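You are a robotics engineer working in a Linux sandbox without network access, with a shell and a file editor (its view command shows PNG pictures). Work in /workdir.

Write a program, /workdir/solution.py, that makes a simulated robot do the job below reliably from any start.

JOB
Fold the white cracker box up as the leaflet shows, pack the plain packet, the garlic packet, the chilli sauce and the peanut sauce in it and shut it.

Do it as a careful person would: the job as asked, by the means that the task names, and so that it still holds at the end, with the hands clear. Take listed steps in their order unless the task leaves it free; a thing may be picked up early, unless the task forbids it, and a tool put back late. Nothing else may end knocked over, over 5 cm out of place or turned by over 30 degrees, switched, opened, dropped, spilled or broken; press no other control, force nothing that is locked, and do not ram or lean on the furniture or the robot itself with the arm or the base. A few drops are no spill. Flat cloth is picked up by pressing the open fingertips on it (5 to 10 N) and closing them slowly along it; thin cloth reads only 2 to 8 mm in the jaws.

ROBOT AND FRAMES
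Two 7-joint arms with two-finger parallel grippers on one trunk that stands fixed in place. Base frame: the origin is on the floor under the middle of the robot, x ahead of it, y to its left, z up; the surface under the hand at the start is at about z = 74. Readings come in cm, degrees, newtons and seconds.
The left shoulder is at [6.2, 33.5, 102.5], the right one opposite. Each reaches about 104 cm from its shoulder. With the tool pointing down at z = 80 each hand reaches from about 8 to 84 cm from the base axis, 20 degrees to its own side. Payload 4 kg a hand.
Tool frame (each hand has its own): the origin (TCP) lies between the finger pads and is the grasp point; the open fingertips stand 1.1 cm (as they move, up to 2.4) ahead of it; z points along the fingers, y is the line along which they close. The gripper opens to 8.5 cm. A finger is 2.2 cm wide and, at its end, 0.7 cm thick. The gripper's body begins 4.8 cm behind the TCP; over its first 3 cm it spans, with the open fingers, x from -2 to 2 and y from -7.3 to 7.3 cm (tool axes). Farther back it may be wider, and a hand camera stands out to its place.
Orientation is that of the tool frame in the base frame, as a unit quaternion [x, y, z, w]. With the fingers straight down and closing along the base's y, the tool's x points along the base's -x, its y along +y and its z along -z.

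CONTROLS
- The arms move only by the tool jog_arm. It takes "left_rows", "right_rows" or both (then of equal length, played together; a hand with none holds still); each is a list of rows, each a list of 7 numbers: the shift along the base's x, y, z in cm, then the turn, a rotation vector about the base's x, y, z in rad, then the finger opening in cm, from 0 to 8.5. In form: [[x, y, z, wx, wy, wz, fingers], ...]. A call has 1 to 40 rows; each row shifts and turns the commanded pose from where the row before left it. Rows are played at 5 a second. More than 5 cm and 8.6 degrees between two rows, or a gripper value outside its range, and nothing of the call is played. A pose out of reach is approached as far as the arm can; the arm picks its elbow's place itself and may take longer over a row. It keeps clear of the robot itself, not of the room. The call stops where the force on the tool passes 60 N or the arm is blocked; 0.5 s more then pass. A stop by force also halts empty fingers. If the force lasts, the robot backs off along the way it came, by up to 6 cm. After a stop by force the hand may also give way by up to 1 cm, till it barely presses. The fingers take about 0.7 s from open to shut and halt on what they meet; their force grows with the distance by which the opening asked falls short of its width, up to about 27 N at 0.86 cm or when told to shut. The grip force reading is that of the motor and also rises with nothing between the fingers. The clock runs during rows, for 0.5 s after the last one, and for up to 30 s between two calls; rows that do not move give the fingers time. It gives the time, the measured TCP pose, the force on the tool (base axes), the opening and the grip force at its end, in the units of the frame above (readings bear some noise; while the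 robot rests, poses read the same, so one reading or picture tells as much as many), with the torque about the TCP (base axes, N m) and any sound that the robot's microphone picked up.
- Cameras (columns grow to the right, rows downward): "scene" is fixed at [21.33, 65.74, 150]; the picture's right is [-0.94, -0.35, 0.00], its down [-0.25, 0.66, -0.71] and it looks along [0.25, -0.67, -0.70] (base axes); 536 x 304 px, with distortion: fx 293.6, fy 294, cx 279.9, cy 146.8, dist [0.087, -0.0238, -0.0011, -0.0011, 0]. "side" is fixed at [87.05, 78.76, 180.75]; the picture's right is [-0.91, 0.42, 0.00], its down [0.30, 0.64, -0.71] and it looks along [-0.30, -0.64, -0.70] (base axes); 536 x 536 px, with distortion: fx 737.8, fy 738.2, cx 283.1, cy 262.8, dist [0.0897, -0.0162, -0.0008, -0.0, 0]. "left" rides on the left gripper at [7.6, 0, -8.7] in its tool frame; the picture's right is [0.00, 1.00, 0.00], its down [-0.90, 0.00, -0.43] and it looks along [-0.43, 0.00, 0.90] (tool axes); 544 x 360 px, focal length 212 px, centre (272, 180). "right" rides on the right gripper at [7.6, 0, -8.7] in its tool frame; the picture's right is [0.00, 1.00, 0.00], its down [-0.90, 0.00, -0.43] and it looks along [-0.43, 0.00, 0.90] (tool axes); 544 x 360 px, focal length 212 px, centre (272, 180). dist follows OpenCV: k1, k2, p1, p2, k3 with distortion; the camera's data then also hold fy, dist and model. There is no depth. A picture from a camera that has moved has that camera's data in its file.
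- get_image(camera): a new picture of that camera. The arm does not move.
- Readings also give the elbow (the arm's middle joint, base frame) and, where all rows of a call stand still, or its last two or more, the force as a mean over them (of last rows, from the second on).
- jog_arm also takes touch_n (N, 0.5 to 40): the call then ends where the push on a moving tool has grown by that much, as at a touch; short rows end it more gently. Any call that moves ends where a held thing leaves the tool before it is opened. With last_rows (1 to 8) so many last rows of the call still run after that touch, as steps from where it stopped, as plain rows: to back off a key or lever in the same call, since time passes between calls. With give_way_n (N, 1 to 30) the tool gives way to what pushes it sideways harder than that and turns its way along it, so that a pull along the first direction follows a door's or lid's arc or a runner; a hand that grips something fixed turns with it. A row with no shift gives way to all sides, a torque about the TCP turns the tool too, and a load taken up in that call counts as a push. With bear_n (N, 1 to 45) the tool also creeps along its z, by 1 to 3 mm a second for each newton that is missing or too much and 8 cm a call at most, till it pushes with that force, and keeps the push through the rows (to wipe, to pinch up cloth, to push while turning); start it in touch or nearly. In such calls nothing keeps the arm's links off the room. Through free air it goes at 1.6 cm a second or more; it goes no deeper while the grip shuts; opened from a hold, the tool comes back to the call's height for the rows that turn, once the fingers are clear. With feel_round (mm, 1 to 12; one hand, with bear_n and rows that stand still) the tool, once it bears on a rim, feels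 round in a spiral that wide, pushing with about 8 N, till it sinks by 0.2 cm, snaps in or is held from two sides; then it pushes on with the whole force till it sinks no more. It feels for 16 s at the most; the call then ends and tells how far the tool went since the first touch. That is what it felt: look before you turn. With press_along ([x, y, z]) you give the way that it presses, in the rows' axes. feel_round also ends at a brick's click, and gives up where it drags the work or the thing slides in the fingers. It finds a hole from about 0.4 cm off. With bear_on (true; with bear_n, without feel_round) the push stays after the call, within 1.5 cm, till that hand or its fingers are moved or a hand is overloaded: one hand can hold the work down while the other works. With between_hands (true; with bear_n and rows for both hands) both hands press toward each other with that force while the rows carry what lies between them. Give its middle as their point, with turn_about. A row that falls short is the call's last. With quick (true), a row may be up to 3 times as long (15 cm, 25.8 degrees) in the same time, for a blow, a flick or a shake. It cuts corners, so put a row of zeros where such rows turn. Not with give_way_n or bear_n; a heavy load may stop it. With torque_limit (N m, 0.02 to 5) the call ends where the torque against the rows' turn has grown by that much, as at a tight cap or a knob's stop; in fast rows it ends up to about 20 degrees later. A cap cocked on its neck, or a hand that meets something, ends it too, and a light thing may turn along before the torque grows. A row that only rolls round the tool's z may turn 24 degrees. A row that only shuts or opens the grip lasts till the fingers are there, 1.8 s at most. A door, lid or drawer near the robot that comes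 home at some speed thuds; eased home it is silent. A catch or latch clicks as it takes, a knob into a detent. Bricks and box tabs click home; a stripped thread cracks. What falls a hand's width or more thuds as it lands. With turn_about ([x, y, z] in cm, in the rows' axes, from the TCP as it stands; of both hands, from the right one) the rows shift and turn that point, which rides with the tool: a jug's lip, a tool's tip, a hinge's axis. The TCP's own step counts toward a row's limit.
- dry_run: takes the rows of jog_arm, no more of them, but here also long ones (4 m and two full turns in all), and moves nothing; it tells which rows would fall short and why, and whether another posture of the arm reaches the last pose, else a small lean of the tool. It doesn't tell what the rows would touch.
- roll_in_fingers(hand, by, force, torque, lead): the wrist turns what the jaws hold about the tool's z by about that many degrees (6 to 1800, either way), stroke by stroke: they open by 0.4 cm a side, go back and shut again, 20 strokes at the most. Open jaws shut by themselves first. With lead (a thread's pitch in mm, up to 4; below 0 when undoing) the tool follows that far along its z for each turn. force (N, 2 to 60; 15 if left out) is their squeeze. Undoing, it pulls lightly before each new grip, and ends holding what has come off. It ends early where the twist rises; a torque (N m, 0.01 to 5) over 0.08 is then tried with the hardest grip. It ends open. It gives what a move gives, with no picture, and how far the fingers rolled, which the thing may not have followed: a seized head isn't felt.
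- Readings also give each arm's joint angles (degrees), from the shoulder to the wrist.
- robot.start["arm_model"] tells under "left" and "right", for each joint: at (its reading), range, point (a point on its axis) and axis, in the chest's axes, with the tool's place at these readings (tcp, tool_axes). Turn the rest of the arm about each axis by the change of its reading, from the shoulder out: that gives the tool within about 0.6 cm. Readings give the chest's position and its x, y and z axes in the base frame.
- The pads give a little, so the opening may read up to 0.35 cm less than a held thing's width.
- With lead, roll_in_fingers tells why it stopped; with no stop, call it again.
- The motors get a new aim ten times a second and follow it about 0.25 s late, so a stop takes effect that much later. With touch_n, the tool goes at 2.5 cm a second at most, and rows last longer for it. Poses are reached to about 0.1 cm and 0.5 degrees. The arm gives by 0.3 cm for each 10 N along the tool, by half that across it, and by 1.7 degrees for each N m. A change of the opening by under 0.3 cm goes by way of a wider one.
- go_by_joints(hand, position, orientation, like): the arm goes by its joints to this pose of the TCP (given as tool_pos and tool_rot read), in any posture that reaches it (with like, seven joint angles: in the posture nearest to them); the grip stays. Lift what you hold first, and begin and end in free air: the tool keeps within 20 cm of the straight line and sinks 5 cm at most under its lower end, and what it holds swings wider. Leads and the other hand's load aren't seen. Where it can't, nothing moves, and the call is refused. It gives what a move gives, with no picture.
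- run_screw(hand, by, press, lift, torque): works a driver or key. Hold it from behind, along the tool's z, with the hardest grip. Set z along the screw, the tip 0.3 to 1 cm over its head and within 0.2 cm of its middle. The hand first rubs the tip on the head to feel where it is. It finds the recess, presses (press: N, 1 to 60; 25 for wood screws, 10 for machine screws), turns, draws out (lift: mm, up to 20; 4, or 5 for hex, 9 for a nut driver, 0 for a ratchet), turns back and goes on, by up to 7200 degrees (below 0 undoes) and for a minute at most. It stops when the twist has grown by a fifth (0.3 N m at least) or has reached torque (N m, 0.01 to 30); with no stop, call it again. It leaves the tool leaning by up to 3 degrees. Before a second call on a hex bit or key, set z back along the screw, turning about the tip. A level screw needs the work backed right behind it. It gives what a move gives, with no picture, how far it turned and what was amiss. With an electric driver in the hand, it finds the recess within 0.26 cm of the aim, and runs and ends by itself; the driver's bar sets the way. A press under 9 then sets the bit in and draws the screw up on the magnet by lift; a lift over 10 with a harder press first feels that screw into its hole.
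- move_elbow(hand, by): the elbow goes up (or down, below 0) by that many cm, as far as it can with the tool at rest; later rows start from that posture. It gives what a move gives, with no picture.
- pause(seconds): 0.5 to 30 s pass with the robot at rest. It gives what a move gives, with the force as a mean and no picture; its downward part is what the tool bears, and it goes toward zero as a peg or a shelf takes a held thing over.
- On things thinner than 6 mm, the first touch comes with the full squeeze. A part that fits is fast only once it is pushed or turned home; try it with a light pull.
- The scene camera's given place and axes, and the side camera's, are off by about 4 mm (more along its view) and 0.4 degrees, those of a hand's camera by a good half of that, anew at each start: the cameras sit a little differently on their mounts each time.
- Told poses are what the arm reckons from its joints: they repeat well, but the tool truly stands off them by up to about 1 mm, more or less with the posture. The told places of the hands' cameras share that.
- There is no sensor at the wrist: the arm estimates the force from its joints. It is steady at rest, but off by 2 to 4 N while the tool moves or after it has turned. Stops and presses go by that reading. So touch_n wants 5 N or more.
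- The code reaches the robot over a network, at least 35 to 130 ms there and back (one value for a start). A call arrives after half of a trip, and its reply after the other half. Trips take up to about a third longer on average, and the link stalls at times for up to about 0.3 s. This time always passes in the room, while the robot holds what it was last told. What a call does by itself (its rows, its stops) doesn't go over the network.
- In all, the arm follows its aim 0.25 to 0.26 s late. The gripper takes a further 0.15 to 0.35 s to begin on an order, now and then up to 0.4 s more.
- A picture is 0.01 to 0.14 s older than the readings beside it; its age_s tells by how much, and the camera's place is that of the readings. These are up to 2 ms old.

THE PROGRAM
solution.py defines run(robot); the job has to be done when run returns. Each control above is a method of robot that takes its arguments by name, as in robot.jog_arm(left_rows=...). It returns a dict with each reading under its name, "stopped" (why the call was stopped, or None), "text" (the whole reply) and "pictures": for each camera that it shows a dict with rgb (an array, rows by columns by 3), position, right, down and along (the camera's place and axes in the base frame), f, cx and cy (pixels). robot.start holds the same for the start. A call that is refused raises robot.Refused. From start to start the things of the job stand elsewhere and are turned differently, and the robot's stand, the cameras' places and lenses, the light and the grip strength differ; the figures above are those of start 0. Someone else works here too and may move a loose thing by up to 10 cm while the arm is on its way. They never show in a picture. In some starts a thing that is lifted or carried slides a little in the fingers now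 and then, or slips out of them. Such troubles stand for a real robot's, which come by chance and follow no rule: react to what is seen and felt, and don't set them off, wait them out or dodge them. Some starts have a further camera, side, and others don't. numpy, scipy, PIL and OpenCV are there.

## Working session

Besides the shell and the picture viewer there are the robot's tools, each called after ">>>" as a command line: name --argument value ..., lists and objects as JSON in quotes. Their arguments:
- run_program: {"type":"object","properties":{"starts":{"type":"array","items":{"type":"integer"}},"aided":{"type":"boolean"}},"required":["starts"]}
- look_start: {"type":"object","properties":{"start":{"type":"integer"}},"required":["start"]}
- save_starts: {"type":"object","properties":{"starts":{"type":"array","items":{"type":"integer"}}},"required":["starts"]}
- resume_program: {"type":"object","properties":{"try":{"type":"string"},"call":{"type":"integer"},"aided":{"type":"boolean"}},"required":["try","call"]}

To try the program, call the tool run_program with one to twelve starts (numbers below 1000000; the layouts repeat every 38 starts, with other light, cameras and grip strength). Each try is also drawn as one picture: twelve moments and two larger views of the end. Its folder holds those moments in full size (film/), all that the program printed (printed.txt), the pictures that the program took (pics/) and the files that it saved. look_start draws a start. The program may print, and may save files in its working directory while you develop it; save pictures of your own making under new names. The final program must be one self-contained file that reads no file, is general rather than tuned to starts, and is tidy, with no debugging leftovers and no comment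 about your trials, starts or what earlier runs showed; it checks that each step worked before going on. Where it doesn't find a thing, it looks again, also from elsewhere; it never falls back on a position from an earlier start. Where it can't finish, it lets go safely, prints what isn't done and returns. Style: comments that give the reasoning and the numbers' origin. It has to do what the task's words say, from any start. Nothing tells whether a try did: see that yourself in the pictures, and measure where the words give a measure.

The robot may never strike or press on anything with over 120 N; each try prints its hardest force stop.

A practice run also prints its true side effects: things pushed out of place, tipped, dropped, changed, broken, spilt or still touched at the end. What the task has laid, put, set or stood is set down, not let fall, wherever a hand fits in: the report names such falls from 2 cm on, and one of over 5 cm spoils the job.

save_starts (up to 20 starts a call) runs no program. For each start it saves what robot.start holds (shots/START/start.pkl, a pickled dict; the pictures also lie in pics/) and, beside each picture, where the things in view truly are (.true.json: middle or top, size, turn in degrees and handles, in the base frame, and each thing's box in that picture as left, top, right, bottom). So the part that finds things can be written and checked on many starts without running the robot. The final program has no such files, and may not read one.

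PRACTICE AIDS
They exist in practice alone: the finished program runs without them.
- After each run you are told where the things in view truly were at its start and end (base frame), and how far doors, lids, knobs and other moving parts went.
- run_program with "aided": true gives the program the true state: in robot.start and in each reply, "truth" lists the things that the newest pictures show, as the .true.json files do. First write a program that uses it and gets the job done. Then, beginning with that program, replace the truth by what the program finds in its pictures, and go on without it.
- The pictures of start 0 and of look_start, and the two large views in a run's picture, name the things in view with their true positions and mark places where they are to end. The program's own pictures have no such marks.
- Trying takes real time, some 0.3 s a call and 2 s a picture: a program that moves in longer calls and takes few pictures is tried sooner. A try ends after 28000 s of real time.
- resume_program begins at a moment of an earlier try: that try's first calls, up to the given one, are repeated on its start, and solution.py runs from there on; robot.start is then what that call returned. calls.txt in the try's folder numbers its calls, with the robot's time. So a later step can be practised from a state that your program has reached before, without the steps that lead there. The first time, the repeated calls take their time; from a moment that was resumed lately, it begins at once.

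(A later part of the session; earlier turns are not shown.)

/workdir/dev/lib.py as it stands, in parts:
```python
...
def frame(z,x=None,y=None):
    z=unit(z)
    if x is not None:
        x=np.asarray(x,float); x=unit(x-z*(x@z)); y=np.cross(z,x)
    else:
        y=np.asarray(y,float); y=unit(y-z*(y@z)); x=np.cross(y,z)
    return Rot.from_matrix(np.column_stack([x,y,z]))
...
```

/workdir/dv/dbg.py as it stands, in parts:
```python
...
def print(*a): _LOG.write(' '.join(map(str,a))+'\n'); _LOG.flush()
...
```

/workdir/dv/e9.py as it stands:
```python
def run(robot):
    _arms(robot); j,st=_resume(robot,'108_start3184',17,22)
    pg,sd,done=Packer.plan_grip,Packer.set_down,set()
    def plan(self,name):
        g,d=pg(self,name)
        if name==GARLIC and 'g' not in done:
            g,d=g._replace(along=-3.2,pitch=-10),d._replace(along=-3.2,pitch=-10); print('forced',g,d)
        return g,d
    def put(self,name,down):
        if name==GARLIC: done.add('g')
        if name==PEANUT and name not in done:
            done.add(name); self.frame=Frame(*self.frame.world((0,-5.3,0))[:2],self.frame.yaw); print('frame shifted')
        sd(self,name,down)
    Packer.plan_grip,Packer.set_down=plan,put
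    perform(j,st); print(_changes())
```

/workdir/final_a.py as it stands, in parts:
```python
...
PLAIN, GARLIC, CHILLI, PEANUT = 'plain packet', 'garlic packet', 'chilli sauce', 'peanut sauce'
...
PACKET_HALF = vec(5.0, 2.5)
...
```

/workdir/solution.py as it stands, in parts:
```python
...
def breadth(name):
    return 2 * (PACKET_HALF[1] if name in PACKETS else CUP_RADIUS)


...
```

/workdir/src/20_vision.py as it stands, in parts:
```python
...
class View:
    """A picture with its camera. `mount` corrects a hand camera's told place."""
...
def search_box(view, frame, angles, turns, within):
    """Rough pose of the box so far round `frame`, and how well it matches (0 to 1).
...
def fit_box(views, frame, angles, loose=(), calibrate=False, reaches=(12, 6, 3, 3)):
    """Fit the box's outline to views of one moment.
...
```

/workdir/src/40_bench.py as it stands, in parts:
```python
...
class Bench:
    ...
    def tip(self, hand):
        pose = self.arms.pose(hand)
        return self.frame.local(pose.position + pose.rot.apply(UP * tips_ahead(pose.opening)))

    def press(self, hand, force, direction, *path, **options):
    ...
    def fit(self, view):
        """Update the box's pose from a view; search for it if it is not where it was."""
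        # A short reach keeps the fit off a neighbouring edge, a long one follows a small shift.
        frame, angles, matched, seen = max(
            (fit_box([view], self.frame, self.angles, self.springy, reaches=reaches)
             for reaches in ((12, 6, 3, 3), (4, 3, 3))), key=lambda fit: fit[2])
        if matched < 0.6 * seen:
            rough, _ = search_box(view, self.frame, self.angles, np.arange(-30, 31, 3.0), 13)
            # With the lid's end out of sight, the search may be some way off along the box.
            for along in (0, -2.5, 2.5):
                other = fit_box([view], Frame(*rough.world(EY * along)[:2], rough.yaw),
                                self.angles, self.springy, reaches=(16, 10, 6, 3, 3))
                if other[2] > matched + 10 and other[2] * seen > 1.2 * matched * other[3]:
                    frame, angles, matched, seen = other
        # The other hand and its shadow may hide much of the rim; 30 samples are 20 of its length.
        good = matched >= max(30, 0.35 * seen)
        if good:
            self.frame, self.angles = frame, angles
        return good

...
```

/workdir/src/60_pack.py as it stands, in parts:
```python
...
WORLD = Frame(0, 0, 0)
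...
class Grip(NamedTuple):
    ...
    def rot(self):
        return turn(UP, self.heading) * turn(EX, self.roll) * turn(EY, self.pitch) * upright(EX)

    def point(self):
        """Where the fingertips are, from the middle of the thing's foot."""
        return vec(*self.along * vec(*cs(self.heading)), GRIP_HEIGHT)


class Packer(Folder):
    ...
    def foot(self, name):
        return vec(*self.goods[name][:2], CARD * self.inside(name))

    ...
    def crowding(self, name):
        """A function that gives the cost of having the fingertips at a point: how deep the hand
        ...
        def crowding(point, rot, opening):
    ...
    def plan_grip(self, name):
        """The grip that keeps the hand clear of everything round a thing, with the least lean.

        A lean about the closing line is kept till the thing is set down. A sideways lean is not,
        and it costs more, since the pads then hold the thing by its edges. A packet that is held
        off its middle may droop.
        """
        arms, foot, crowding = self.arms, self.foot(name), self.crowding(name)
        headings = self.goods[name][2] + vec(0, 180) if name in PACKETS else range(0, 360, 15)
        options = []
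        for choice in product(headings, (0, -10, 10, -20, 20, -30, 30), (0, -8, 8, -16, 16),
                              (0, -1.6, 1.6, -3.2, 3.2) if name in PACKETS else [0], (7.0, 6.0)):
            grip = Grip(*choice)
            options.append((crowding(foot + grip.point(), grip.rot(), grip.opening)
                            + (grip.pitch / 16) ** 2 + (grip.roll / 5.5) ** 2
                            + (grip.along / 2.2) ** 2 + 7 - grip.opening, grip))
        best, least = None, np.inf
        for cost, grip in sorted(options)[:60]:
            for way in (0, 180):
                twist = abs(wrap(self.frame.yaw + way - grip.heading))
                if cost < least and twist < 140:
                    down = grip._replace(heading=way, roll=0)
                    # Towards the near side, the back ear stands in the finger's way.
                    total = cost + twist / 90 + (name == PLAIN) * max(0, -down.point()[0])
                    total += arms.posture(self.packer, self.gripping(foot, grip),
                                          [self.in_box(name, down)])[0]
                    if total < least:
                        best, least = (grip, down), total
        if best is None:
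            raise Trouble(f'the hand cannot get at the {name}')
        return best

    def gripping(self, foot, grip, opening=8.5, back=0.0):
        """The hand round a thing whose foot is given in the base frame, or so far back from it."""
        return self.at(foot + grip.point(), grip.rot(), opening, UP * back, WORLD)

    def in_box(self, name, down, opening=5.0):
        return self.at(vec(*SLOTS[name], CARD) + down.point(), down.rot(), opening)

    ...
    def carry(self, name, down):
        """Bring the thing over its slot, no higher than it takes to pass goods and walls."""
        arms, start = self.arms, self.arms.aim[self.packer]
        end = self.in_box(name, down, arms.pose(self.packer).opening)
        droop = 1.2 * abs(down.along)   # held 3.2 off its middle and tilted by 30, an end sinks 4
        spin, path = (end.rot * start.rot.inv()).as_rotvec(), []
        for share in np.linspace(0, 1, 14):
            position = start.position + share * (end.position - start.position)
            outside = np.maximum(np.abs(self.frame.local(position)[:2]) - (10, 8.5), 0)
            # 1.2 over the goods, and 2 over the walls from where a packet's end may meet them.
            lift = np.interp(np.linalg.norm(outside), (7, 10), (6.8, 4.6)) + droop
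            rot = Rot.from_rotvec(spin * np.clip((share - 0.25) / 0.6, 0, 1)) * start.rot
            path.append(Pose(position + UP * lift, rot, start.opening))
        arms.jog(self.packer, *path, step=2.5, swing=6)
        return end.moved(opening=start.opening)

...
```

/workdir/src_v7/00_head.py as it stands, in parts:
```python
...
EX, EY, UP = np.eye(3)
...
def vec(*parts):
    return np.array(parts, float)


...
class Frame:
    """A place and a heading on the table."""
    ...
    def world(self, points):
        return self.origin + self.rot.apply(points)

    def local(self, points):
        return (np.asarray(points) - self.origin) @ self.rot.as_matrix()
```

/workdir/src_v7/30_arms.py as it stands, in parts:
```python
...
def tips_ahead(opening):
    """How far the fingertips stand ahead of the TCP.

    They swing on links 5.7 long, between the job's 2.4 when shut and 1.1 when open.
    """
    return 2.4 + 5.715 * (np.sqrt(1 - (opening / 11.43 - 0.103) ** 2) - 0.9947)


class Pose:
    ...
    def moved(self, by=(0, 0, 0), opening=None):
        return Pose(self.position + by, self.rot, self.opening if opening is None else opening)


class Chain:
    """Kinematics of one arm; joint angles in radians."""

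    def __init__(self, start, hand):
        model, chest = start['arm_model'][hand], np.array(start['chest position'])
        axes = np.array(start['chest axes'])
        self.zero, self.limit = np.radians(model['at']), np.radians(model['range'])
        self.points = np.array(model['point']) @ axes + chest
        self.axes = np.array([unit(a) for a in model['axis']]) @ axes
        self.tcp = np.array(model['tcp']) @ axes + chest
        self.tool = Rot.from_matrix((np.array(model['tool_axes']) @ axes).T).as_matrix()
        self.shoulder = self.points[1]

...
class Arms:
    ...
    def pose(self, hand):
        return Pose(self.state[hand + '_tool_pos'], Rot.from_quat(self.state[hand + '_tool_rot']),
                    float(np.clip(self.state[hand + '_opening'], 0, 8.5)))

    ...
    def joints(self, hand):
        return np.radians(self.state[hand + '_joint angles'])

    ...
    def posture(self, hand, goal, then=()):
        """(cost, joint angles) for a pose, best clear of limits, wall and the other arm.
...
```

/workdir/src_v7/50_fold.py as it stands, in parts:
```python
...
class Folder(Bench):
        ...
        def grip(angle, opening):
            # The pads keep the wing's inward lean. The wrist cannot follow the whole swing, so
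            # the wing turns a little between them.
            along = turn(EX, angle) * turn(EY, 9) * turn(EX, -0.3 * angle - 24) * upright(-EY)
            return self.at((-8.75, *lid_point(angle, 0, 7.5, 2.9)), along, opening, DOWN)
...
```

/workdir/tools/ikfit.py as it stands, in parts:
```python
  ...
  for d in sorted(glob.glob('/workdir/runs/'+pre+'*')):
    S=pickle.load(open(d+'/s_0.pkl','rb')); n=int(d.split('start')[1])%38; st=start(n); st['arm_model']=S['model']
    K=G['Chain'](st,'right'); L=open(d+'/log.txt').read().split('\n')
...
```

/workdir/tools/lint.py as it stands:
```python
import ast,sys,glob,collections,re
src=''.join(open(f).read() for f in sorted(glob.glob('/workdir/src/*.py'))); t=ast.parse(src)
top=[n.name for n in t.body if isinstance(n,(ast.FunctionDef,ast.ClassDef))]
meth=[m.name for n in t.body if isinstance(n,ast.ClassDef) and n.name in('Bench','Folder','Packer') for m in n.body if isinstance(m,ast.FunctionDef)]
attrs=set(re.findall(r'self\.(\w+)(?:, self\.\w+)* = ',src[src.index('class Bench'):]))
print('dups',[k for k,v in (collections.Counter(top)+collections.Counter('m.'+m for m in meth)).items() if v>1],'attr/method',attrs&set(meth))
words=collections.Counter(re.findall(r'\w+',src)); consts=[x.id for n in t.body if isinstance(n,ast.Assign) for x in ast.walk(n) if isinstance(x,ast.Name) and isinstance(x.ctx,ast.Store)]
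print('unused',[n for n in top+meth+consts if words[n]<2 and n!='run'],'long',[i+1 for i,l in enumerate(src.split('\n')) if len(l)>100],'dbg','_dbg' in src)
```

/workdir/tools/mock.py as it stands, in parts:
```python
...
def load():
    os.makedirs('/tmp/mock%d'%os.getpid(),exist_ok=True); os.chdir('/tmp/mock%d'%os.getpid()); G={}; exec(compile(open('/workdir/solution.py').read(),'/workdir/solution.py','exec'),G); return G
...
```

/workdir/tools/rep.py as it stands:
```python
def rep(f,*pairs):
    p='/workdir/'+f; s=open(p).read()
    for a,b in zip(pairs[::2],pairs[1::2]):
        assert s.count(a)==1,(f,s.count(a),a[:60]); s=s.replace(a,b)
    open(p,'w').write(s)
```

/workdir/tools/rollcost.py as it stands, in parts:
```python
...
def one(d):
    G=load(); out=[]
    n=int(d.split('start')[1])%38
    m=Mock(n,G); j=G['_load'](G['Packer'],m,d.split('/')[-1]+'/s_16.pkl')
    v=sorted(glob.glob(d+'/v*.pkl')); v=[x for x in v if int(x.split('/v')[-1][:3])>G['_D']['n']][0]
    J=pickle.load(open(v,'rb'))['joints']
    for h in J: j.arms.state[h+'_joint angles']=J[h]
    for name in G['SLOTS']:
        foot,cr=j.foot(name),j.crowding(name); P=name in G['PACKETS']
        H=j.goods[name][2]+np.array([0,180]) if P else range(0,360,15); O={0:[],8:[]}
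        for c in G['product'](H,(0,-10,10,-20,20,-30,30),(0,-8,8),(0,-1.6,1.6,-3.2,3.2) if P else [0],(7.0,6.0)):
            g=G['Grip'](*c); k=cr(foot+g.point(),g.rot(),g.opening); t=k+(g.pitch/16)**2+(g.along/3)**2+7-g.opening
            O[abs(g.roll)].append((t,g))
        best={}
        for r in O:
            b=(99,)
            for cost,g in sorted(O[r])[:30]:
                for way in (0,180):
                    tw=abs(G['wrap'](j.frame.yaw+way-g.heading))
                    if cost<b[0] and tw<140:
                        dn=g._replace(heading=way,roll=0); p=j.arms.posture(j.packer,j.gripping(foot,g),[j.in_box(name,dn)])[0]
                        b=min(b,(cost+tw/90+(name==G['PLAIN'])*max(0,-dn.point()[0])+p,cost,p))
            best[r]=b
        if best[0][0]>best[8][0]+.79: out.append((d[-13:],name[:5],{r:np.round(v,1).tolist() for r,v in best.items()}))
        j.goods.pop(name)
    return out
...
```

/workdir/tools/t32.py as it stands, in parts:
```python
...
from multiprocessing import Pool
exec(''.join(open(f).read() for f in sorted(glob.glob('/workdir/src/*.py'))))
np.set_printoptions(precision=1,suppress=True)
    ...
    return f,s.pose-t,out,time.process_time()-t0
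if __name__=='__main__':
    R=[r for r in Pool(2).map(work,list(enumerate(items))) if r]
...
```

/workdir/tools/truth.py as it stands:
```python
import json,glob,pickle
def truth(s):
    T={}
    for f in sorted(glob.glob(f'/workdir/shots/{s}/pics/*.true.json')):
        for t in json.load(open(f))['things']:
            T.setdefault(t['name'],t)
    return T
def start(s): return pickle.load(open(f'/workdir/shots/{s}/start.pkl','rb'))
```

```bash
cd /workdir; cut -c1-170 runs/109_start3184/log.txt | head -60; ls runs/109_start3184/*.pkl | xargs -n1 basename | tr '\n' ' '
```

```text
301 plan_grip garlic packet -47.0,-30.0,0.0,0.0,7.0 way 0 LS=90 RS=90 LFE=90 RFE=90 FW=89 WT=93 IW=86 LW=99 FL=84
forced Grip(heading=np.float64(-46.96709623399258), pitch=-10, roll=0, along=-3.2, opening=7.0) Grip(heading=0, pitch=-10, roll=0, along=-3.2, opening=7.0)
304 notice ga err(0.1,0.2,0) true in box(2.7,-35.4,1.7,-52) RW=101
306 notice ga err(-0.1,0.2,0) true in box(2.7,-35.4,1.7,-52) 
309 grasp g=4.80 31N 
310 carry g=4.80 ga? 
  TEXT 311 stopped in row 9 (right hand): the force on the tool changed by as much as was asked; the commanded pose now l 3,-2,3 -0,-2,1
313 look r e(-0.1,-2.2,0.2) 38/65  
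  TEXT 315 stopped in row 16 (right hand): the force on the tool changed by as much as was asked; the commanded pose now  3,-3,3 0,1,2
317 set_down e(-0.2,-1.9,0.2) LBE=88
321 look r e(0.0,0.1,0.3) 49/106  
321 FAIL 18 e(0.0,0.1,0.3) 
Could not pack the garlic packet: the garlic packet does not lie in its place.
324 look r e(-0.0,0.1,0.2) 90/125  
324 plan_grip garlic packet -1.7,0.0,8.0,1.6,7.0 way 0 
326 notice ga err(-0.1,0.2,0) true in box(-2.4,-4.6,2.0,-1) 
328 notice ga err(-0.3,0.3,-0) true in box(-2.4,-4.6,2.0,-1) RBE=88
331 FAIL 18 e(-0.3,-0.9,0.8) 
Could not pack the garlic packet: the garlic packet is not between the fingers.
336 look r e(-0.0,0.1,0.2) 72/144  
336 plan_grip garlic packet -1.3,0.0,8.0,1.6,7.0 way 0 
338 notice ga err(-0.1,0.3,-1) true in box(-2.5,-4.9,2.0,0) 
340 notice ga err(-0.4,0.4,-0) true in box(-2.5,-4.9,2.0,0) 
343 FAIL 18 e(-0.2,-0.7,0.2) IW=89
Could not pack the garlic packet: the garlic packet is not between the fingers.
348 look r e(0.0,0.1,0.2) 88/123  WT=90
348 plan_grip garlic packet -1.4,0.0,8.0,1.6,7.0 way 0 
350 notice ga err(-0.2,0.3,-1) true in box(-2.5,-4.9,2.0,0) 
352 notice ga err(-0.3,0.4,-1) true in box(-2.5,-4.9,2.0,0) 
355 FAIL 18 e(-0.1,-0.7,0.8) 
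Could not pack the garlic packet: the garlic packet is not between the fingers.
360 look r e(-0.0,0.1,0.2) 89/123  
360 plan_grip garlic packet 178.5,0.0,-8.0,-1.6,7.0 way 180 
363 notice ga err(0.2,0.3,1) true in box(-2.5,-4.9,2.0,-0) 
365 notice ga err(0.2,0.3,1) true in box(-2.5,-4.9,2.0,-0) 
368 FAIL 18 e(-0.0,-0.7,-0.7) 
Could not pack the garlic packet: the garlic packet is not between the fingers.
Not done: pack the garlic packet; pack the chilli sauce; pack the peanut sauce; check the goods; shut the lid.

v304_right.pkl v306_right.pkl v313_right.pkl v321_right.pkl v324_right.pkl v326_right.pkl v328_right.pkl v336_right.pkl v338_right.pkl v340_right.pkl v348_right.pkl v350_right.pkl v352_right.pkl v360_right.pkl v363_right.pkl v365_right.pkl 
```

```bash
cd /workdir && export OMP_NUM_THREADS=1 OPENBLAS_NUM_THREADS=1 && python3 - <<'E'
import pickle,numpy as np,cv2
ims=[]
for n in (313,321):
    D=pickle.load(open(f'runs/109_start3184/v{n}_right.pkl','rb'))
    ims.append(D['pic']['rgb'][:,:,::-1])
    t=D['truth'].get('garlic packet'); print(n,t and {a:t[a] for a in t if a in('centre','yaw','tilt')})
cv2.imwrite('/tmp/a.png',np.hstack(ims))
E
cat > tools/t34.py <<'E'
import pickle,sys,glob,re,numpy as np,types
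from multiprocessing import Pool
sys.path.insert(0,'tools')
from truth import start
SRC=''.join(open(f).read() for f in sorted(glob.glob('/workdir/src/*.py')))
def work(a):
    d,w=a
    G={}; exec(SRC.replace('grip.along / 2.2',f'grip.along / {w}'),G)
    S=pickle.load(open(d+'/s_16.pkl','rb')); st=dict(start(0)); st['arm_model']=S['model']
    j=G['Packer'](types.SimpleNamespace(start=st)); F=G['Frame']
    j.frame=F(*S['frame']); j.angles=S['angles']; j.remote,j.fore,j.aft,j.packer=S['roles']; vars(j.table).update(S['table']); j.arms.wall=j.table.frame=F(*j.table.frame); j.goods=dict(S['goods'])
    f=sorted(x for x in glob.glob(d+'/v*.pkl') if int(x.split('/v')[-1][:3])>S['n'])[0]
    for h,q in pickle.load(open(f,'rb'))['joints'].items(): j.arms.state[h+'_joint angles']=q
    out=[]
    for n in G['PACKETS']:
        g,dn=j.plan_grip(n); c=j.crowding(n)(j.foot(n)+g.point(),g.rot(),g.opening)
        out.append((g.pitch,g.roll,g.along,g.opening,round(float(c),1))); del j.goods[n]
    return out
seen={}
for d in sorted(glob.glob('runs/*')):
    if int(d[5:8])>=80 and glob.glob(d+'/s_16.pkl') and glob.glob(d+'/s_0.pkl'): seen[int(d.split('start')[1])%38]=d
W=(3,1.6,0.8)
if __name__=='__main__':
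    R=Pool(2).map(work,[(d,w) for d in seen.values() for w in W])
    print(len(seen))
    for i,L in enumerate(seen):
        for k in (0,1):
            r=[R[3*i+m][k] for m in range(3)]
            if any(x[2] for x in r): print(L,k,*r)
E
time python3 tools/t34.py
```

```text
313 {'centre': [43.4, -9.3, 85.5], 'yaw': 3.0, 'tilt': 51}
321 {'centre': [43.0, -3.0, 76.0], 'yaw': -1.0, 'tilt': 0}
29
12 1 (0, 0, -1.6, 7.0, 0.0) (0, 0, 0, 7.0, 0.0) (0, 0, 0, 7.0, 0.0)
17 1 (20, 0, 1.6, 7.0, 0.0) (20, 0, 0, 7.0, 0.0) (20, 0, 0, 7.0, 0.0)
20 1 (0, 0, -1.6, 7.0, 0.0) (0, 0, 0, 7.0, 0.0) (0, 0, 0, 7.0, 0.0)
24 1 (10, 0, 1.6, 7.0, 0.0) (10, 0, 1.6, 7.0, 0.0) (10, 0, 0, 7.0, 0.0)
9 1 (10, 0, 1.6, 7.0, 0.0) (20, 0, 0, 7.0, 0.0) (20, 0, 0, 7.0, 0.0)
1 1 (0, 0, 1.6, 7.0, 0.0) (0, 0, 0, 7.0, 0.0) (0, 0, 0, 7.0, 0.0)
23 0 (10, 0, 1.6, 7.0, 0.0) (10, 0, 0, 7.0, 0.0) (10, 0, 0, 7.0, 0.0)
30 1 (-10, 0, -3.2, 7.0, 0.0) (-30, 0, 0, 7.0, 0.0) (-30, 0, 0, 7.0, 0.0)
32 1 (-10, 0, -1.6, 7.0, 0.0) (-10, 0, 0, 7.0, 0.0) (-10, 0, 0, 7.0, 0.0)
33 1 (10, -8, 3.2, 7.0, 0.0) (10, -8, 1.6, 7.0, 0.0) (10, -8, 0, 7.0, 0.0)
35 1 (10, 8, 3.2, 7.0, 0.0) (30, 8, 1.6, 7.0, 0.0) (30, 8, 0, 6.0, 0.0)
36 0 (20, 0, 1.6, 7.0, 0.0) (20, 0, 0, 7.0, 0.0) (20, 0, 0, 7.0, 0.0)
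4 0 (20, 0, 1.6, 7.0, 0.0) (20, 0, 0, 7.0, 0.0) (20, 0, 0, 7.0, 0.0)
2 0 (10, 0, 1.6, 7.0, 0.0) (20, 0, 0, 7.0, 0.0) (20, 0, 0, 7.0, 0.0)
2 1 (10, 0, 1.6, 7.0, 0.0) (10, 0, 0, 7.0, 0.0) (10, 0, 0, 7.0, 0.0)
11 1 (20, 0, 3.2, 7.0, 0.0) (20, 0, 1.6, 7.0, 0.0) (20, 0, 0, 7.0, 0.0)
13 0 (10, 0, 1.6, 7.0, 0.0) (10, 0, 0, 7.0, 0.0) (10, 0, 0, 7.0, 0.0)
16 1 (10, 0, 3.2, 7.0, 0.0) (20, 0, 0, 7.0, 0.0) (20, 0, 0, 7.0, 0.0)
19 1 (0, -8, -1.6, 7.0, 0.0) (0, -8, 0, 7.0, 0.3) (0, -8, 0, 7.0, 0.3)
10 1 (0, 0, 1.6, 7.0, 0.0) (0, 0, 0, 7.0, 0.0) (0, 0, 0, 7.0, 0.0)
real	2m48.676s
user	4m58.456s
sys	0m0.884s
```

View /tmp/a.png

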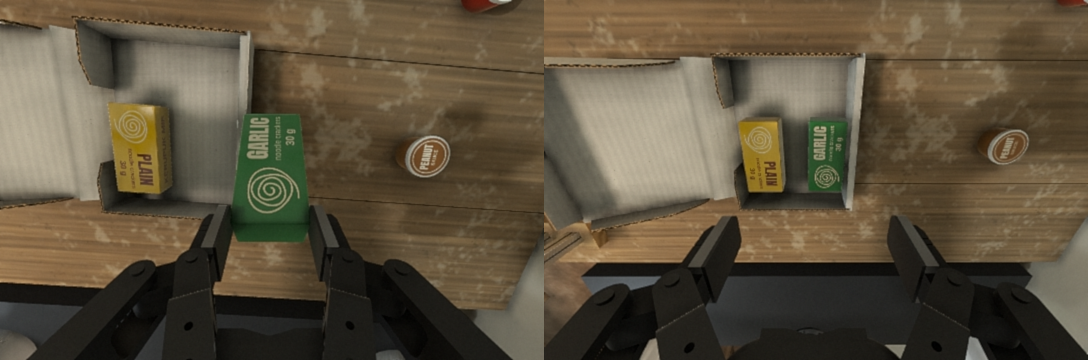

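```bash
cd /workdir && export OMP_NUM_THREADS=1 OPENBLAS_NUM_THREADS=1 && cp src/60_pack.py /tmp/60_old.py && python3 - <<'E'
import sys; sys.path.insert(0,'tools')
from rep import rep
rep('src/60_pack.py', """A packet that is held
        off its middle may droop.
""", """A packet that is held
        off its middle may swing down, so that is the last resort.
""",
"""+ (grip.along / 2.2) ** 2 + 7""", """+ (grip.along / 0.8) ** 2 + 7""",
"""                    # Towards the near side, the back ear stands in the finger's way.
                    total = cost + twist / 90 + (name == PLAIN) * max(0, -down.point()[0])
                    total += arms.posture(self.packer, self.gripping(foot, grip),
                                          [self.in_box(name, down)])[0]
""", """                    end = self.in_box(name, down)
                    total = (cost + twist / 90
                             + crowding(WORLD.local(end.tips()), end.rot, breadth(name))
                             + arms.posture(self.packer, self.gripping(foot, grip), [end])[0])
""",
"""        droop = 1.2 * abs(down.along)   # held 3.2 off its middle and tilted by 30, an end sinks 4
""", """        # Should a packet swing down, its end hangs this far below its foot's level.
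        droop = PACKET_HALF[0] + abs(down.along) - 2 if down.along else 0
""")
rep('src/30_arms.py', """        return Pose(self.position + by, self.rot, self.opening if opening is None else opening)
""", """        return Pose(self.position + by, self.rot, self.opening if opening is None else opening)

    def tips(self):
        return self.position + self.rot.apply(UP * tips_ahead(self.opening))
""")
rep('src/40_bench.py', """        pose = self.arms.pose(hand)
        return self.frame.local(pose.position + pose.rot.apply(UP * tips_ahead(pose.opening)))
""", """        return self.frame.local(self.arms.pose(hand).tips())
""")
E
cat > tools/t35.py <<'E'
import pickle,sys,glob,re,numpy as np,types,time
from multiprocessing import Pool
sys.path.insert(0,'tools')
from truth import start
SRC=''.join(open(f).read() for f in sorted(glob.glob('/workdir/src/*.py')))
def work(d):
    G={}; exec(SRC,G)
    S=pickle.load(open(d+'/s_16.pkl','rb')); st=dict(start(0)); st['arm_model']=S['model']
    j=G['Packer'](types.SimpleNamespace(start=st)); F=G['Frame']
    j.frame=F(*S['frame']); j.angles=S['angles']; j.remote,j.fore,j.aft,j.packer=S['roles']; vars(j.table).update(S['table']); j.arms.wall=j.table.frame=F(*j.table.frame); j.goods=dict(S['goods'])
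    f=sorted(x for x in glob.glob(d+'/v*.pkl') if int(x.split('/v')[-1][:3])>S['n'])[0]
    for h,q in pickle.load(open(f,'rb'))['joints'].items(): j.arms.state[h+'_joint angles']=q
    out=[]; t=time.process_time()
    for n in G['SLOTS']:
        g,dn=j.plan_grip(n); cr=j.crowding(n); c=cr(j.foot(n)+g.point(),g.rot(),g.opening); e=j.in_box(n,dn)
        c2=cr(G['WORLD'].local(e.tips()),e.rot,G['breadth'](n))
        out.append(f"p{g.pitch} r{g.roll} a{g.along} o{g.opening:.0f} w{dn.heading} c{c:.1f}/{c2:.1f}".ljust(32))
        j.goods[n]=np.r_[j.frame.world((*G['SLOTS'][n],0))[:2],j.frame.yaw]
    return ''.join(out)+f'{time.process_time()-t:.0f}s'
seen={}
for d in sorted(glob.glob('runs/*')):
    if int(d[5:8])>=80 and glob.glob(d+'/s_16.pkl') and glob.glob(d+'/s_0.pkl'): seen[int(d.split('start')[1])%38]=d
if __name__=='__main__':
    for L,r in zip(seen,Pool(2).map(work,list(seen.values()))): print(str(L).ljust(2),r)
E
time python3 tools/t35.py; grep -h "plan_grip" runs/0[789]*/log.txt runs/1*/log.txt | awk '{split($5,a,","); print a[2]}' | sort | uniq -c
```

```text
12 p0 r0 a0 o7 w0 c0.0/0.2         p0 r0 a0 o7 w0 c0.0/0.0         p-10 r0 a0 o7 w0 c0.0/4.7       p0 r0 a0 o7 w0 c0.0/0.0         9s
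17 p0 r0 a0 o7 w0 c0.0/0.2         p20 r0 a0 o7 w0 c0.0/0.0        p-10 r0 a0 o7 w0 c0.0/4.7       p0 r0 a0 o7 w0 c0.0/0.0         11s
18 p10 r-8 a0 o7 w0 c0.0/0.0       p10 r0 a0 o7 w0 c0.0/0.0        p20 r0 a0 o7 w180 c0.0/3.9      p0 r0 a0 o7 w0 c0.0/0.0         9s
20 p0 r0 a0 o7 w0 c0.0/0.2         p0 r0 a0 o7 w0 c0.0/0.0         p20 r0 a0 o7 w180 c0.0/3.9      p0 r0 a0 o7 w0 c0.0/0.0         12s
22 p0 r0 a0 o7 w0 c0.0/0.2         p0 r0 a0 o7 w0 c0.0/0.0         p10 r0 a0 o7 w180 c0.0/4.7      p0 r0 a0 o7 w0 c0.0/0.0         6s
24 p10 r0 a0 o7 w0 c0.0/0.0        p10 r0 a0 o7 w180 c0.0/0.0      p-10 r0 a0 o7 w0 c0.0/4.7       p0 r0 a0 o7 w0 c0.0/0.0         8s
7  p10 r0 a0 o7 w0 c0.0/0.0        p10 r0 a0 o7 w0 c0.0/0.0        p0 r0 a0 o7 w0 c0.0/5.9         p10 r0 a0 o7 w0 c0.0/0.0        13s
9  p0 r0 a0 o7 w0 c0.0/0.2         p20 r0 a0 o7 w0 c0.0/0.0        p10 r0 a0 o7 w180 c0.0/4.7      p0 r0 a0 o7 w0 c0.0/0.0         11s
1  p0 r0 a0 o7 w0 c0.0/0.2         p0 r0 a0 o7 w0 c0.0/0.0         p0 r0 a0 o7 w0 c0.0/5.9         p20 r0 a0 o7 w180 c1.3/0.0      13s
23 p10 r0 a0 o7 w0 c0.0/0.0        p10 r0 a0 o7 w0 c0.0/0.0        p10 r0 a0 o7 w180 c0.0/4.7      p0 r0 a0 o7 w0 c0.0/0.0         10s
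26 p0 r0 a0 o7 w0 c0.0/0.2         p0 r0 a0 o7 w0 c0.0/0.0         p10 r0 a0 o7 w180 c0.0/4.7      p10 r0 a0 o7 w0 c0.0/0.0        12s
27 p0 r0 a0 o7 w0 c0.0/0.2         p0 r0 a0 o7 w0 c0.0/0.0         p0 r0 a0 o7 w0 c0.0/5.9         p0 r0 a0 o7 w0 c0.0/0.0         8s
29 p0 r0 a0 o7 w0 c0.0/0.2         p10 r0 a0 o7 w0 c0.0/0.0        p-10 r0 a0 o7 w0 c0.0/4.7       p20 r0 a0 o7 w0 c0.0/0.0        12s
30 p10 r0 a0 o7 w0 c0.0/0.0        p-10 r-8 a0 o7 w0 c0.0/0.0      p-10 r0 a0 o7 w0 c0.0/4.7       p0 r0 a0 o7 w0 c0.0/0.0         16s
31 p20 r8 a0 o7 w0 c0.0/0.0        p10 r0 a0 o7 w0 c0.0/0.0        p-10 r0 a0 o7 w0 c0.0/4.7       p0 r0 a0 o7 w0 c0.0/0.0         11s
32 p10 r0 a0 o7 w0 c0.0/0.0        p-10 r0 a0 o7 w0 c0.0/0.0       p-10 r0 a0 o7 w0 c0.0/4.7       p10 r0 a0 o7 w180 c0.0/0.0      10s
33 p0 r0 a0 o7 w0 c0.0/0.2         p10 r-8 a0 o7 w0 c0.0/0.0       p-10 r0 a0 o7 w0 c0.0/4.7       p-10 r0 a0 o7 w0 c0.0/0.0       10s
35 p10 r0 a0 o7 w0 c0.0/0.0        p30 r8 a0 o6 w180 c0.0/1.8      p-10 r0 a0 o7 w0 c0.0/4.7       p0 r0 a0 o7 w0 c0.0/0.0         14s
36 p20 r0 a0 o7 w0 c0.0/0.0        p0 r0 a0 o7 w0 c0.0/0.0         p-10 r0 a0 o7 w0 c0.0/4.7       p0 r0 a0 o7 w0 c0.0/0.0         10s
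4  p20 r0 a0 o7 w0 c0.0/0.0        p10 r0 a0 o7 w0 c0.0/0.0        p10 r0 a0 o7 w180 c0.0/4.7      p10 r0 a0 o7 w0 c0.0/0.0        15s
2  p20 r0 a0 o7 w0 c0.0/0.0        p10 r0 a0 o7 w0 c0.0/0.0        p-10 r0 a0 o7 w0 c0.0/4.7       p0 r0 a0 o7 w0 c0.0/0.0         11s
5  p10 r0 a0 o7 w0 c0.0/0.0        p0 r0 a0 o7 w0 c0.0/0.0         p-10 r0 a0 o7 w0 c0.0/4.7       p10 r0 a0 o7 w0 c0.0/0.0        13s
8  p10 r0 a0 o7 w0 c0.0/0.0        p0 r0 a0 o7 w0 c0.0/0.0         p10 r0 a0 o7 w180 c0.0/4.7      p0 r0 a0 o7 w0 c0.0/0.0         10s
11 p10 r0 a0 o7 w0 c0.0/0.0        p20 r0 a0 o7 w0 c0.0/0.0        p-10 r0 a0 o7 w0 c0.0/4.7       p0 r0 a0 o7 w0 c0.0/0.0         10s
13 p10 r0 a0 o7 w0 c0.0/0.0        p0 r0 a0 o7 w0 c0.0/0.0         p10 r0 a0 o7 w180 c0.0/4.7      p10 r0 a0 o7 w0 c0.0/0.0        12s
16 p0 r8 a0 o7 w180 c0.0/0.2       p20 r0 a0 o7 w0 c0.0/0.0        p-10 r0 a0 o7 w0 c0.0/4.7       p-10 r0 a0 o7 w0 c0.0/0.0       11s
19 p0 r0 a0 o7 w0 c0.0/0.2         p0 r-8 a0 o7 w0 c0.3/0.0        p10 r0 a0 o7 w180 c0.0/4.7      p-10 r0 a0 o7 w0 c0.0/0.0       9s
10 p10 r0 a0 o7 w0 c0.0/0.0        p0 r0 a0 o7 w180 c0.0/0.0       p-10 r0 a0 o7 w0 c0.0/4.7       p10 r0 a0 o7 w0 c0.0/0.0        14s
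14 p10 r0 a0 o7 w0 c0.0/0.0        p0 r0 a0 o7 w180 c0.0/0.0       p-10 r0 a0 o7 w0 c0.0/4.7       p-10 r0 a0 o7 w0 c0.0/0.0       11s
     44 -10.0
      4 -20.0
      4 -30.0
    285 0.0
     69 10.0
     17 20.0
      6 30.0
real	3m13.197s
user	5m21.967s
sys	0m0.850s
```

```bash
cd /workdir && export OMP_NUM_THREADS=1 OPENBLAS_NUM_THREADS=1 && python3 - <<'E'
import sys; sys.path.insert(0,'tools')
from rep import rep
rep('src/60_pack.py', """                    total = (cost + twist / 90
                             + crowding(WORLD.local(end.tips()), end.rot, breadth(name))
""", """                    # The slots leave room for the fingers, but a leaning hand may meet a wall.
                    total = (cost + twist / 90 + crowding(WORLD.local(end.tips()), end.rot, 0)
""")
rep('tools/t35.py', "e.rot,G['breadth'](n))", "e.rot,0)")
E
sed -i 's/list(seen.values())/[seen[k] for k in KEYS]/; s/zip(seen,/zip(KEYS,/; s/^if __name__/KEYS=[30,35,33,31,1,11,36,18,29,16]\nif __name__/' tools/t35.py; python3 tools/t35.py; sed -n '/def set_down/,/def inspect/p' src/60_pack.py
```

```text
30 p10 r0 a0 o7 w180 c0.0/0.0      p-30 r0 a0 o7 w0 c0.0/0.0       p0 r0 a0 o7 w0 c0.0/0.0         p0 r0 a0 o7 w0 c0.0/0.0         9s
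35 p10 r0 a0 o7 w0 c0.0/0.0        p30 r8 a0 o6 w180 c0.0/0.0      p0 r0 a0 o7 w0 c0.0/0.0         p0 r0 a0 o7 w0 c0.0/0.0         9s
33 p0 r0 a0 o7 w0 c0.0/0.0         p10 r-8 a0 o7 w0 c0.0/0.0       p0 r0 a0 o7 w0 c0.0/0.0         p-10 r0 a0 o7 w0 c0.0/0.0       5s
31 p-20 r-8 a0 o7 w0 c0.0/0.0      p10 r0 a0 o7 w0 c0.0/0.0        p-10 r0 a0 o7 w0 c0.0/0.0       p0 r0 a0 o7 w0 c0.0/0.0         12s
1  p0 r0 a0 o7 w0 c0.0/0.0         p0 r0 a0 o7 w0 c0.0/0.0         p0 r0 a0 o7 w0 c0.0/0.0         p-30 r0 a0 o7 w0 c0.0/0.0       8s
11 p10 r0 a0 o7 w0 c0.0/0.0        p20 r0 a0 o7 w0 c0.0/0.0        p0 r0 a0 o7 w0 c0.0/0.0         p0 r0 a0 o7 w0 c0.0/0.0         8s
36 p20 r0 a0 o7 w0 c0.0/0.0        p0 r0 a0 o7 w0 c0.0/0.0         p0 r0 a0 o7 w0 c0.0/0.0         p0 r0 a0 o7 w0 c0.0/0.0         8s
18 p0 r0 a0 o7 w0 c0.0/0.0         p10 r0 a0 o7 w0 c0.0/0.0        p20 r0 a0 o7 w180 c0.0/0.0      p0 r0 a0 o7 w0 c0.0/0.0         12s
29 p0 r0 a0 o7 w0 c0.0/0.0         p10 r0 a0 o7 w0 c0.0/0.0        p0 r0 a0 o7 w0 c0.0/0.0         p20 r0 a0 o7 w0 c0.0/0.0        8s
16 p10 r8 a0 o7 w180 c0.0/0.0      p20 r0 a0 o7 w0 c0.0/0.0        p0 r0 a0 o7 w0 c0.0/0.0         p-10 r0 a0 o7 w0 c0.0/0.0       6s
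    def set_down(self, name, down):
        arms, end = self.arms, self.carry(name, down)
        if not arms.holds(self.packer):
            raise Trouble(f'the {name} has slipped out')
        arms.jog(self.packer, end, step=0.5, touch_n=6)
        if arms.pose(self.packer).position[2] > end.position[2] + 1.5:
            # It has met a wall or a neighbour: see whether the box is still where it was.
            arms.jog(self.packer, end.moved(UP * 14))
            self.look(self.packer)
            end = self.in_box(name, down, arms.pose(self.packer).opening).moved(opening=end.opening)
            arms.jog(self.packer, end.moved(UP * 10))
            # This push is hard enough to level a packet that hangs askew.
            arms.jog(self.packer, end, step=0.5, touch_n=14)
        self.let_go()

    def inspect(self, *awaited):
```

```bash
cd /workdir && export OMP_NUM_THREADS=1 OPENBLAS_NUM_THREADS=1 && cat > tools/t31.py <<'E'
import pickle,sys,glob,numpy as np,cv2,time
exec(''.join(open(f).read() for f in sorted(glob.glob('/workdir/src/*.py'))))
np.set_printoptions(precision=1,suppress=True)
for f in sys.argv[1:]:
    D=pickle.load(open(f,'rb'))
    v=View('right',D['pic'],D['opening'],D['mount']); fr=Frame(*D['frame']); A=D['angles']; sp=D['springy']
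    b=D['truth']['white cracker box']; true=vec(*b['centre'][:2],b['yaw'])
    print(f,'prior',fr.pose-true,{k:round(A[k]) for k in sp})
    for reaches in ((12,6,3,3),(4,3,3)):
        f=fit_box([v],fr,A,sp,reaches=reaches); print('   ',reaches,f[0].pose-true,*f[2:])
    s,sc=search_box(v,fr,A,np.arange(-30,31,3.0),13); print('    search',s.pose-true,round(sc,2))
    for a in (0,-2.5,2.5):
        f=fit_box([v],Frame(*s.world(EY*a)[:2],s.yaw),A,sp,reaches=(16,10,6,3,3)); print('      ',a,f[0].pose-true,*f[2:])
    f=fit_box([v],Frame(*true),A,sp); print('    from truth',f[0].pose-true,*f[2:])
E
python3 tools/t31.py runs/109_start3184/v313_right.pkl runs/109_start3184/v321_right.pkl
```

```text
runs/109_start3184/v313_right.pkl prior [ 2.  -8.1  4.2] {'back': 21, 'flap': 81}
    (12, 6, 3, 3) [ 3.3 -8.2  5.3] 6 73
    (4, 3, 3) [ 2.  -8.2  4.7] 6 72
    search [-0.3 -2.9  1.2] 0.25
       0 [-0.1 -2.2  0.2] 51 125
       -2.5 [-0.1 -4.9 -0.7] 17 56
       2.5 [-0.   0.2 -0.5] 38 65
    from truth [-0.1  0.2 -0.3] 41 65
runs/109_start3184/v321_right.pkl prior [-0.2 -1.9  0.2] {'back': 20, 'flap': 81}
    (12, 6, 3, 3) [ 0.1 -2.4  0.3] 54 132
    (4, 3, 3) [ 0.1 -2.5  0.3] 50 132
    search [-0.4  0.4  0.2] 0.59
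       0 [0.  0.1 0.3] 97 120
       -2.5 [ 0.1 -2.6  0.3] 53 132
       2.5 [-0.1  3.2  2.9] 49 106
    from truth [0.  0.1 0.3] 99 120
```

```bash
cd /workdir && cat > tools/t36.py <<'E'
import pickle,numpy as np,collections
R=pickle.load(open('/tmp/t32.pkl','rb'))
A=np.array
R.append(('109/313',0,[(A([3.3,-8,5]),6,73),(A([2,-8,4]),6,72),(A([0,-2.2,0]),51,125),(A([0,-4.9,0]),17,56),(A([0,.2,0]),38,65),(A([0,.2,0]),41,65)]))
def verdict(f):
    good=f[1]>=max(30,0.35*f[2]); ok=np.abs(f[0][:2]).max()<0.9 and abs(f[0][2])<3
    return 'lost' if not good else 'ok' if ok else 'WRONG'
def pol(o,k,bonus,thr):
    b=max(o[:2],key=lambda f:f[1]); sc=lambda f:f[1]-k*f[2]
    if b[1]<thr*b[2]:
        x=max(o[2:5],key=sc)
        if sc(x)>sc(b)+bonus: b=x
    return b
for thr in (0.6,0.7):
  for k in (0,0.2,0.3,0.4,0.5):
    for bonus in (5,10):
        print(thr,k,bonus,dict(collections.Counter(verdict(pol(r[2],k,bonus,thr)) for r in R)),'unshoved',dict(collections.Counter(verdict(pol([r[2][-1]]*2+r[2][2:5],k,bonus,thr)) for r in R)),verdict(pol(R[-1][2],k,bonus,thr)))
for r in R:
    if verdict(pol(r[2],.3,10,.6))!='ok': print(r[0][5:],[(np.round(f[0],1).tolist(),int(f[1]),int(f[2])) for f in r[2]])
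E
python3 tools/t36.py
```

```text
0.6 0 5 {'ok': 395, 'WRONG': 4, 'lost': 2} unshoved {'ok': 400, 'WRONG': 1} WRONG
0.6 0 10 {'ok': 395, 'WRONG': 4, 'lost': 2} unshoved {'ok': 401} WRONG
0.6 0.2 5 {'ok': 395, 'WRONG': 4, 'lost': 2} unshoved {'ok': 400, 'WRONG': 1} WRONG
0.6 0.2 10 {'ok': 395, 'WRONG': 4, 'lost': 2} unshoved {'ok': 401} WRONG
0.6 0.3 5 {'ok': 396, 'WRONG': 3, 'lost': 2} unshoved {'ok': 400, 'WRONG': 1} ok
0.6 0.3 10 {'ok': 396, 'WRONG': 3, 'lost': 2} unshoved {'ok': 401} ok
0.6 0.4 5 {'ok': 396, 'WRONG': 3, 'lost': 2} unshoved {'ok': 400, 'WRONG': 1} ok
0.6 0.4 10 {'ok': 396, 'WRONG': 3, 'lost': 2} unshoved {'ok': 401} ok
0.6 0.5 5 {'ok': 396, 'WRONG': 3, 'lost': 2} unshoved {'ok': 400, 'WRONG': 1} ok
0.6 0.5 10 {'ok': 396, 'WRONG': 3, 'lost': 2} unshoved {'ok': 401} ok
0.7 0 5 {'ok': 395, 'WRONG': 4, 'lost': 2} unshoved {'ok': 399, 'WRONG': 2} WRONG
0.7 0 10 {'ok': 395, 'WRONG': 4, 'lost': 2} unshoved {'ok': 401} WRONG
0.7 0.2 5 {'ok': 395, 'WRONG': 4, 'lost': 2} unshoved {'ok': 400, 'WRONG': 1} WRONG
0.7 0.2 10 {'ok': 395, 'WRONG': 4, 'lost': 2} unshoved {'ok': 401} WRONG
0.7 0.3 5 {'ok': 396, 'WRONG': 3, 'lost': 2} unshoved {'ok': 400, 'WRONG': 1} ok
0.7 0.3 10 {'ok': 396, 'WRONG': 3, 'lost': 2} unshoved {'ok': 401} ok
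0.7 0.4 5 {'ok': 396, 'WRONG': 3, 'lost': 2} unshoved {'ok': 400, 'WRONG': 1} ok
0.7 0.4 10 {'ok': 396, 'WRONG': 3, 'lost': 2} unshoved {'ok': 401} ok
0.7 0.5 5 {'ok': 396, 'WRONG': 3, 'lost': 2} unshoved {'ok': 400, 'WRONG': 1} ok
0.7 0.5 10 {'ok': 396, 'WRONG': 3, 'lost': 2} unshoved {'ok': 401} ok
108_start3190/v312_right.pkl [([2.6, -0.0, 7.9], 25, 144), ([3.7, -1.0, 7.1], 9, 134), ([-0.4, -0.3, 2.1], 61, 148), ([-0.1, -1.5, 2.6], 62, 165), ([-0.4, 1.0, 2.5], 65, 150), ([-0.2, -0.3, 0.3], 115, 148)]
104_start3079/v257_right.pkl [([-0.0, -0.7, -8.7], 4, 60), ([-1.4, -1.9, -9.6], 0, 59), ([-8.3, -8.1, 3.4], 19, 110), ([-6.3, -6.6, 1.3], 19, 93), ([-9.5, -9.1, 4.3], 21, 99), ([0.3, -0.2, -0.3], 57, 67)]
104_start3079/v362_left.pkl [([0.2, 0.6, 1.7], 30, 105), ([-1.0, 2.2, 2.6], 0, 86), ([3.1, 14.9, 3.4], 20, 68), ([3.7, 11.8, 11.3], 21, 69), ([4.0, 15.8, 10.1], 24, 68), ([0.0, -0.2, 0.5], 68, 107)]
108_start3184/v328_right.pkl [([6.3, 4.4, 6.0], 2, 79), ([6.2, 4.4, 5.9], 1, 84), ([0.3, -3.0, 2.5], 59, 147), ([0.8, -7.2, 2.6], 38, 165), ([0.3, -2.0, 2.6], 60, 139), ([0.0, 0.0, 0.2], 91, 108)]
104_start2785/v314_right.pkl [([7.6, -4.5, 8.1], 5, 112), ([8.2, -3.5, 7.5], 4, 86), ([-0.1, 0.1, 2.2], 68, 150), ([0.0, -2.8, 0.2], 61, 168), ([-0.1, 1.2, 2.2], 75, 150), ([-0.1, 0.1, 2.1], 69, 150)]
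```

```bash
cd /workdir && export OMP_NUM_THREADS=1 OPENBLAS_NUM_THREADS=1 && python3 - <<'E'
import sys; sys.path.insert(0,'tools')
from rep import rep
rep('src/40_bench.py', """            for along in (0, -2.5, 2.5):
                other = fit_box([view], Frame(*rough.world(EY * along)[:2], rough.yaw),
                                self.angles, self.springy, reaches=(16, 10, 6, 3, 3))
                if other[2] > matched + 10 and other[2] * seen > 1.2 * matched * other[3]:
                    frame, angles, matched, seen = other
""", """            other = max((fit_box([view], Frame(*rough.world(EY * along)[:2], rough.yaw),
                                 self.angles, self.springy, reaches=(16, 10, 6, 3, 3))
                         for along in (0, -2.5, 2.5)), key=lambda fit: fit[2] - 0.4 * fit[3])
            if other[2] > matched + 10 and other[2] * seen > 1.2 * matched * other[3]:
                frame, angles, matched, seen = other
""")
rep('dv/e9.py', "if name==GARLIC and 'g' not in done:", "if False:")
rep('dv/e9.py', "if name==PEANUT and name not in done:", "if name in (GARLIC,PEANUT) and name not in done:")
E
python3 tools/lint.py; ./build e9.py
```

```text
dups [] attr/method set()
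unused [] long [] dbg False
```

>>> resume_program --try "108_start3184" --call 301 --aided true

```text
start 3184: the program ran to its end; ended at 848 s after 76 calls; force stops 0; side effects: none; picture: runs/110_start3184/film.png
truly, at the start (base frame, cm): white cracker box middle [45.7, -0.4, 74.1], turned 3.0 degrees; plain packet middle [33.5, -27.4, 75.7], turned 96.0 degrees; white cracker box inside top [45.7, -0.2, 74.3], turned 3.0 degrees; garlic packet middle [52.8, -41.5, 75.7], turned -48.0 degrees; chilli sauce middle [62.3, -30.4, 75.7], turned 153.0 degrees; peanut sauce middle [46.5, -30.2, 75.7], turned -31.0 degrees; white cracker box left side middle [33.7, -1.0, 74.1], turned to 0.0 degrees (shut 90.0, open 0.0); white cracker box left back ear middle [33.1, 9.5, 74.1], turned to 0.0 degrees (shut 90.0, open 0.0); white cracker box back wall middle [45.1, 10.2, 74.1], turned to -0.0 degrees (shut 90.0, open 0.0); white cracker box left lid wing middle [33.5, 19.9, 74.1], turned to 0.0 degrees (shut 90.0, open 0.0); white cracker box left front ear middle [34.3, -11.8, 74.1], turned to -0.0 degrees (shut 90.0, open 0.0); white cracker box lid middle [44.6, 20.2, 74.1], turned to 0.0 degrees (shut 90.0, open 0.0); white cracker box front wall middle [46.3, -10.9, 74.1], turned to -0.0 degrees (shut 90.0, open 0.0); white cracker box wall top middle [46.5, -13.7, 74.1], turned to -0.0 degrees (shut 90.0, open 0.0); white cracker box right side middle [57.8, 0.3, 74.1], turned to 0.0 degrees (shut 90.0, open 0.0); white cracker box right back ear middle [57.2, 10.8, 74.1], turned to 0.0 degrees (shut 90.0, open 0.0)
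truly, at the end (base frame, cm): white cracker box middle [47.3, -6.6, 74.1], turned 4.0 degrees; plain packet middle [44.6, -2.6, 76.0], turned -176.0 degrees; white cracker box inside top [47.3, -6.5, 74.3], turned 4.0 degrees; garlic packet middle [44.8, -10.1, 76.0], turned 5.0 degrees; chilli sauce middle [52.1, -2.2, 76.0], turned 158.0 degrees; peanut sauce middle [52.6, -8.9, 76.0], turned -26.0 degrees; white cracker box left lid wing middle [38.4, -6.9, 77.1], turned to 99.3 degrees (shut 90.0, open 0.0); white cracker box left side middle [37.7, -7.4, 76.6], turned to 89.9 degrees (shut 90.0, open 0.0); white cracker box wall top middle [47.9, -14.5, 78.9], turned to 92.8 degrees (shut 90.0, open 0.0); white cracker box lid middle [47.2, -5.9, 78.9], turned to 92.7 degrees (shut 90.0, open 0.0); white cracker box lid flap middle [47.8, -13.7, 77.0], turned to 86.9 degrees (shut 90.0, open 0.0); white cracker box left back ear middle [39.8, 0.7, 76.5], turned to 89.4 degrees (shut 90.0, open 0.0); white cracker box inner wall middle [47.9, -14.1, 76.6], turned to 86.4 degrees (shut 90.0, open 0.0); white cracker box front wall middle [47.9, -14.8, 76.6], turned to 89.4 degrees (shut 90.0, open 0.0); white cracker box back wall middle [46.7, 1.6, 76.6], turned to 87.4 degrees (shut 90.0, open 0.0); white cracker box right back ear middle [53.6, 1.7, 76.5], turned to 89.4 degrees (shut 90.0, open 0.0)
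truly, parts that move: white cracker box left side turns from 90 (shut) to 0 (open) degrees: 0 at the start, 0 to 90 on the way, 89.9 at the end; white cracker box left back ear turns from 90 (shut) to 0 (open) degrees: 0 at the start, 0 to 90 on the way, 89.4 at the end; white cracker box back wall turns from 90 (shut) to 0 (open) degrees: -0 at the start, -0 to 90.5 on the way, 87.4 at the end; white cracker box left lid wing turns from 90 (shut) to 0 (open) degrees: 0 at the start, 0 to 99.3 on the way, 99.3 at the end; white cracker box left front ear turns from 90 (shut) to 0 (open) degrees: -0 at the start, -0 to -0 on the way, -0 at the end; white cracker box lid turns from 90 (shut) to 0 (open) degrees: 0 at the start, -1.7 to 92.7 on the way, 92.7 at the end; white cracker box front wall turns from 90 (shut) to 0 (open) degrees: -0 at the start, -0 to 89.4 on the way, 89.4 at the end; white cracker box wall top turns from 90 (shut) to 0 (open) degrees: -0 at the start, -0 to 92.8 on the way, 92.8 at the end
```

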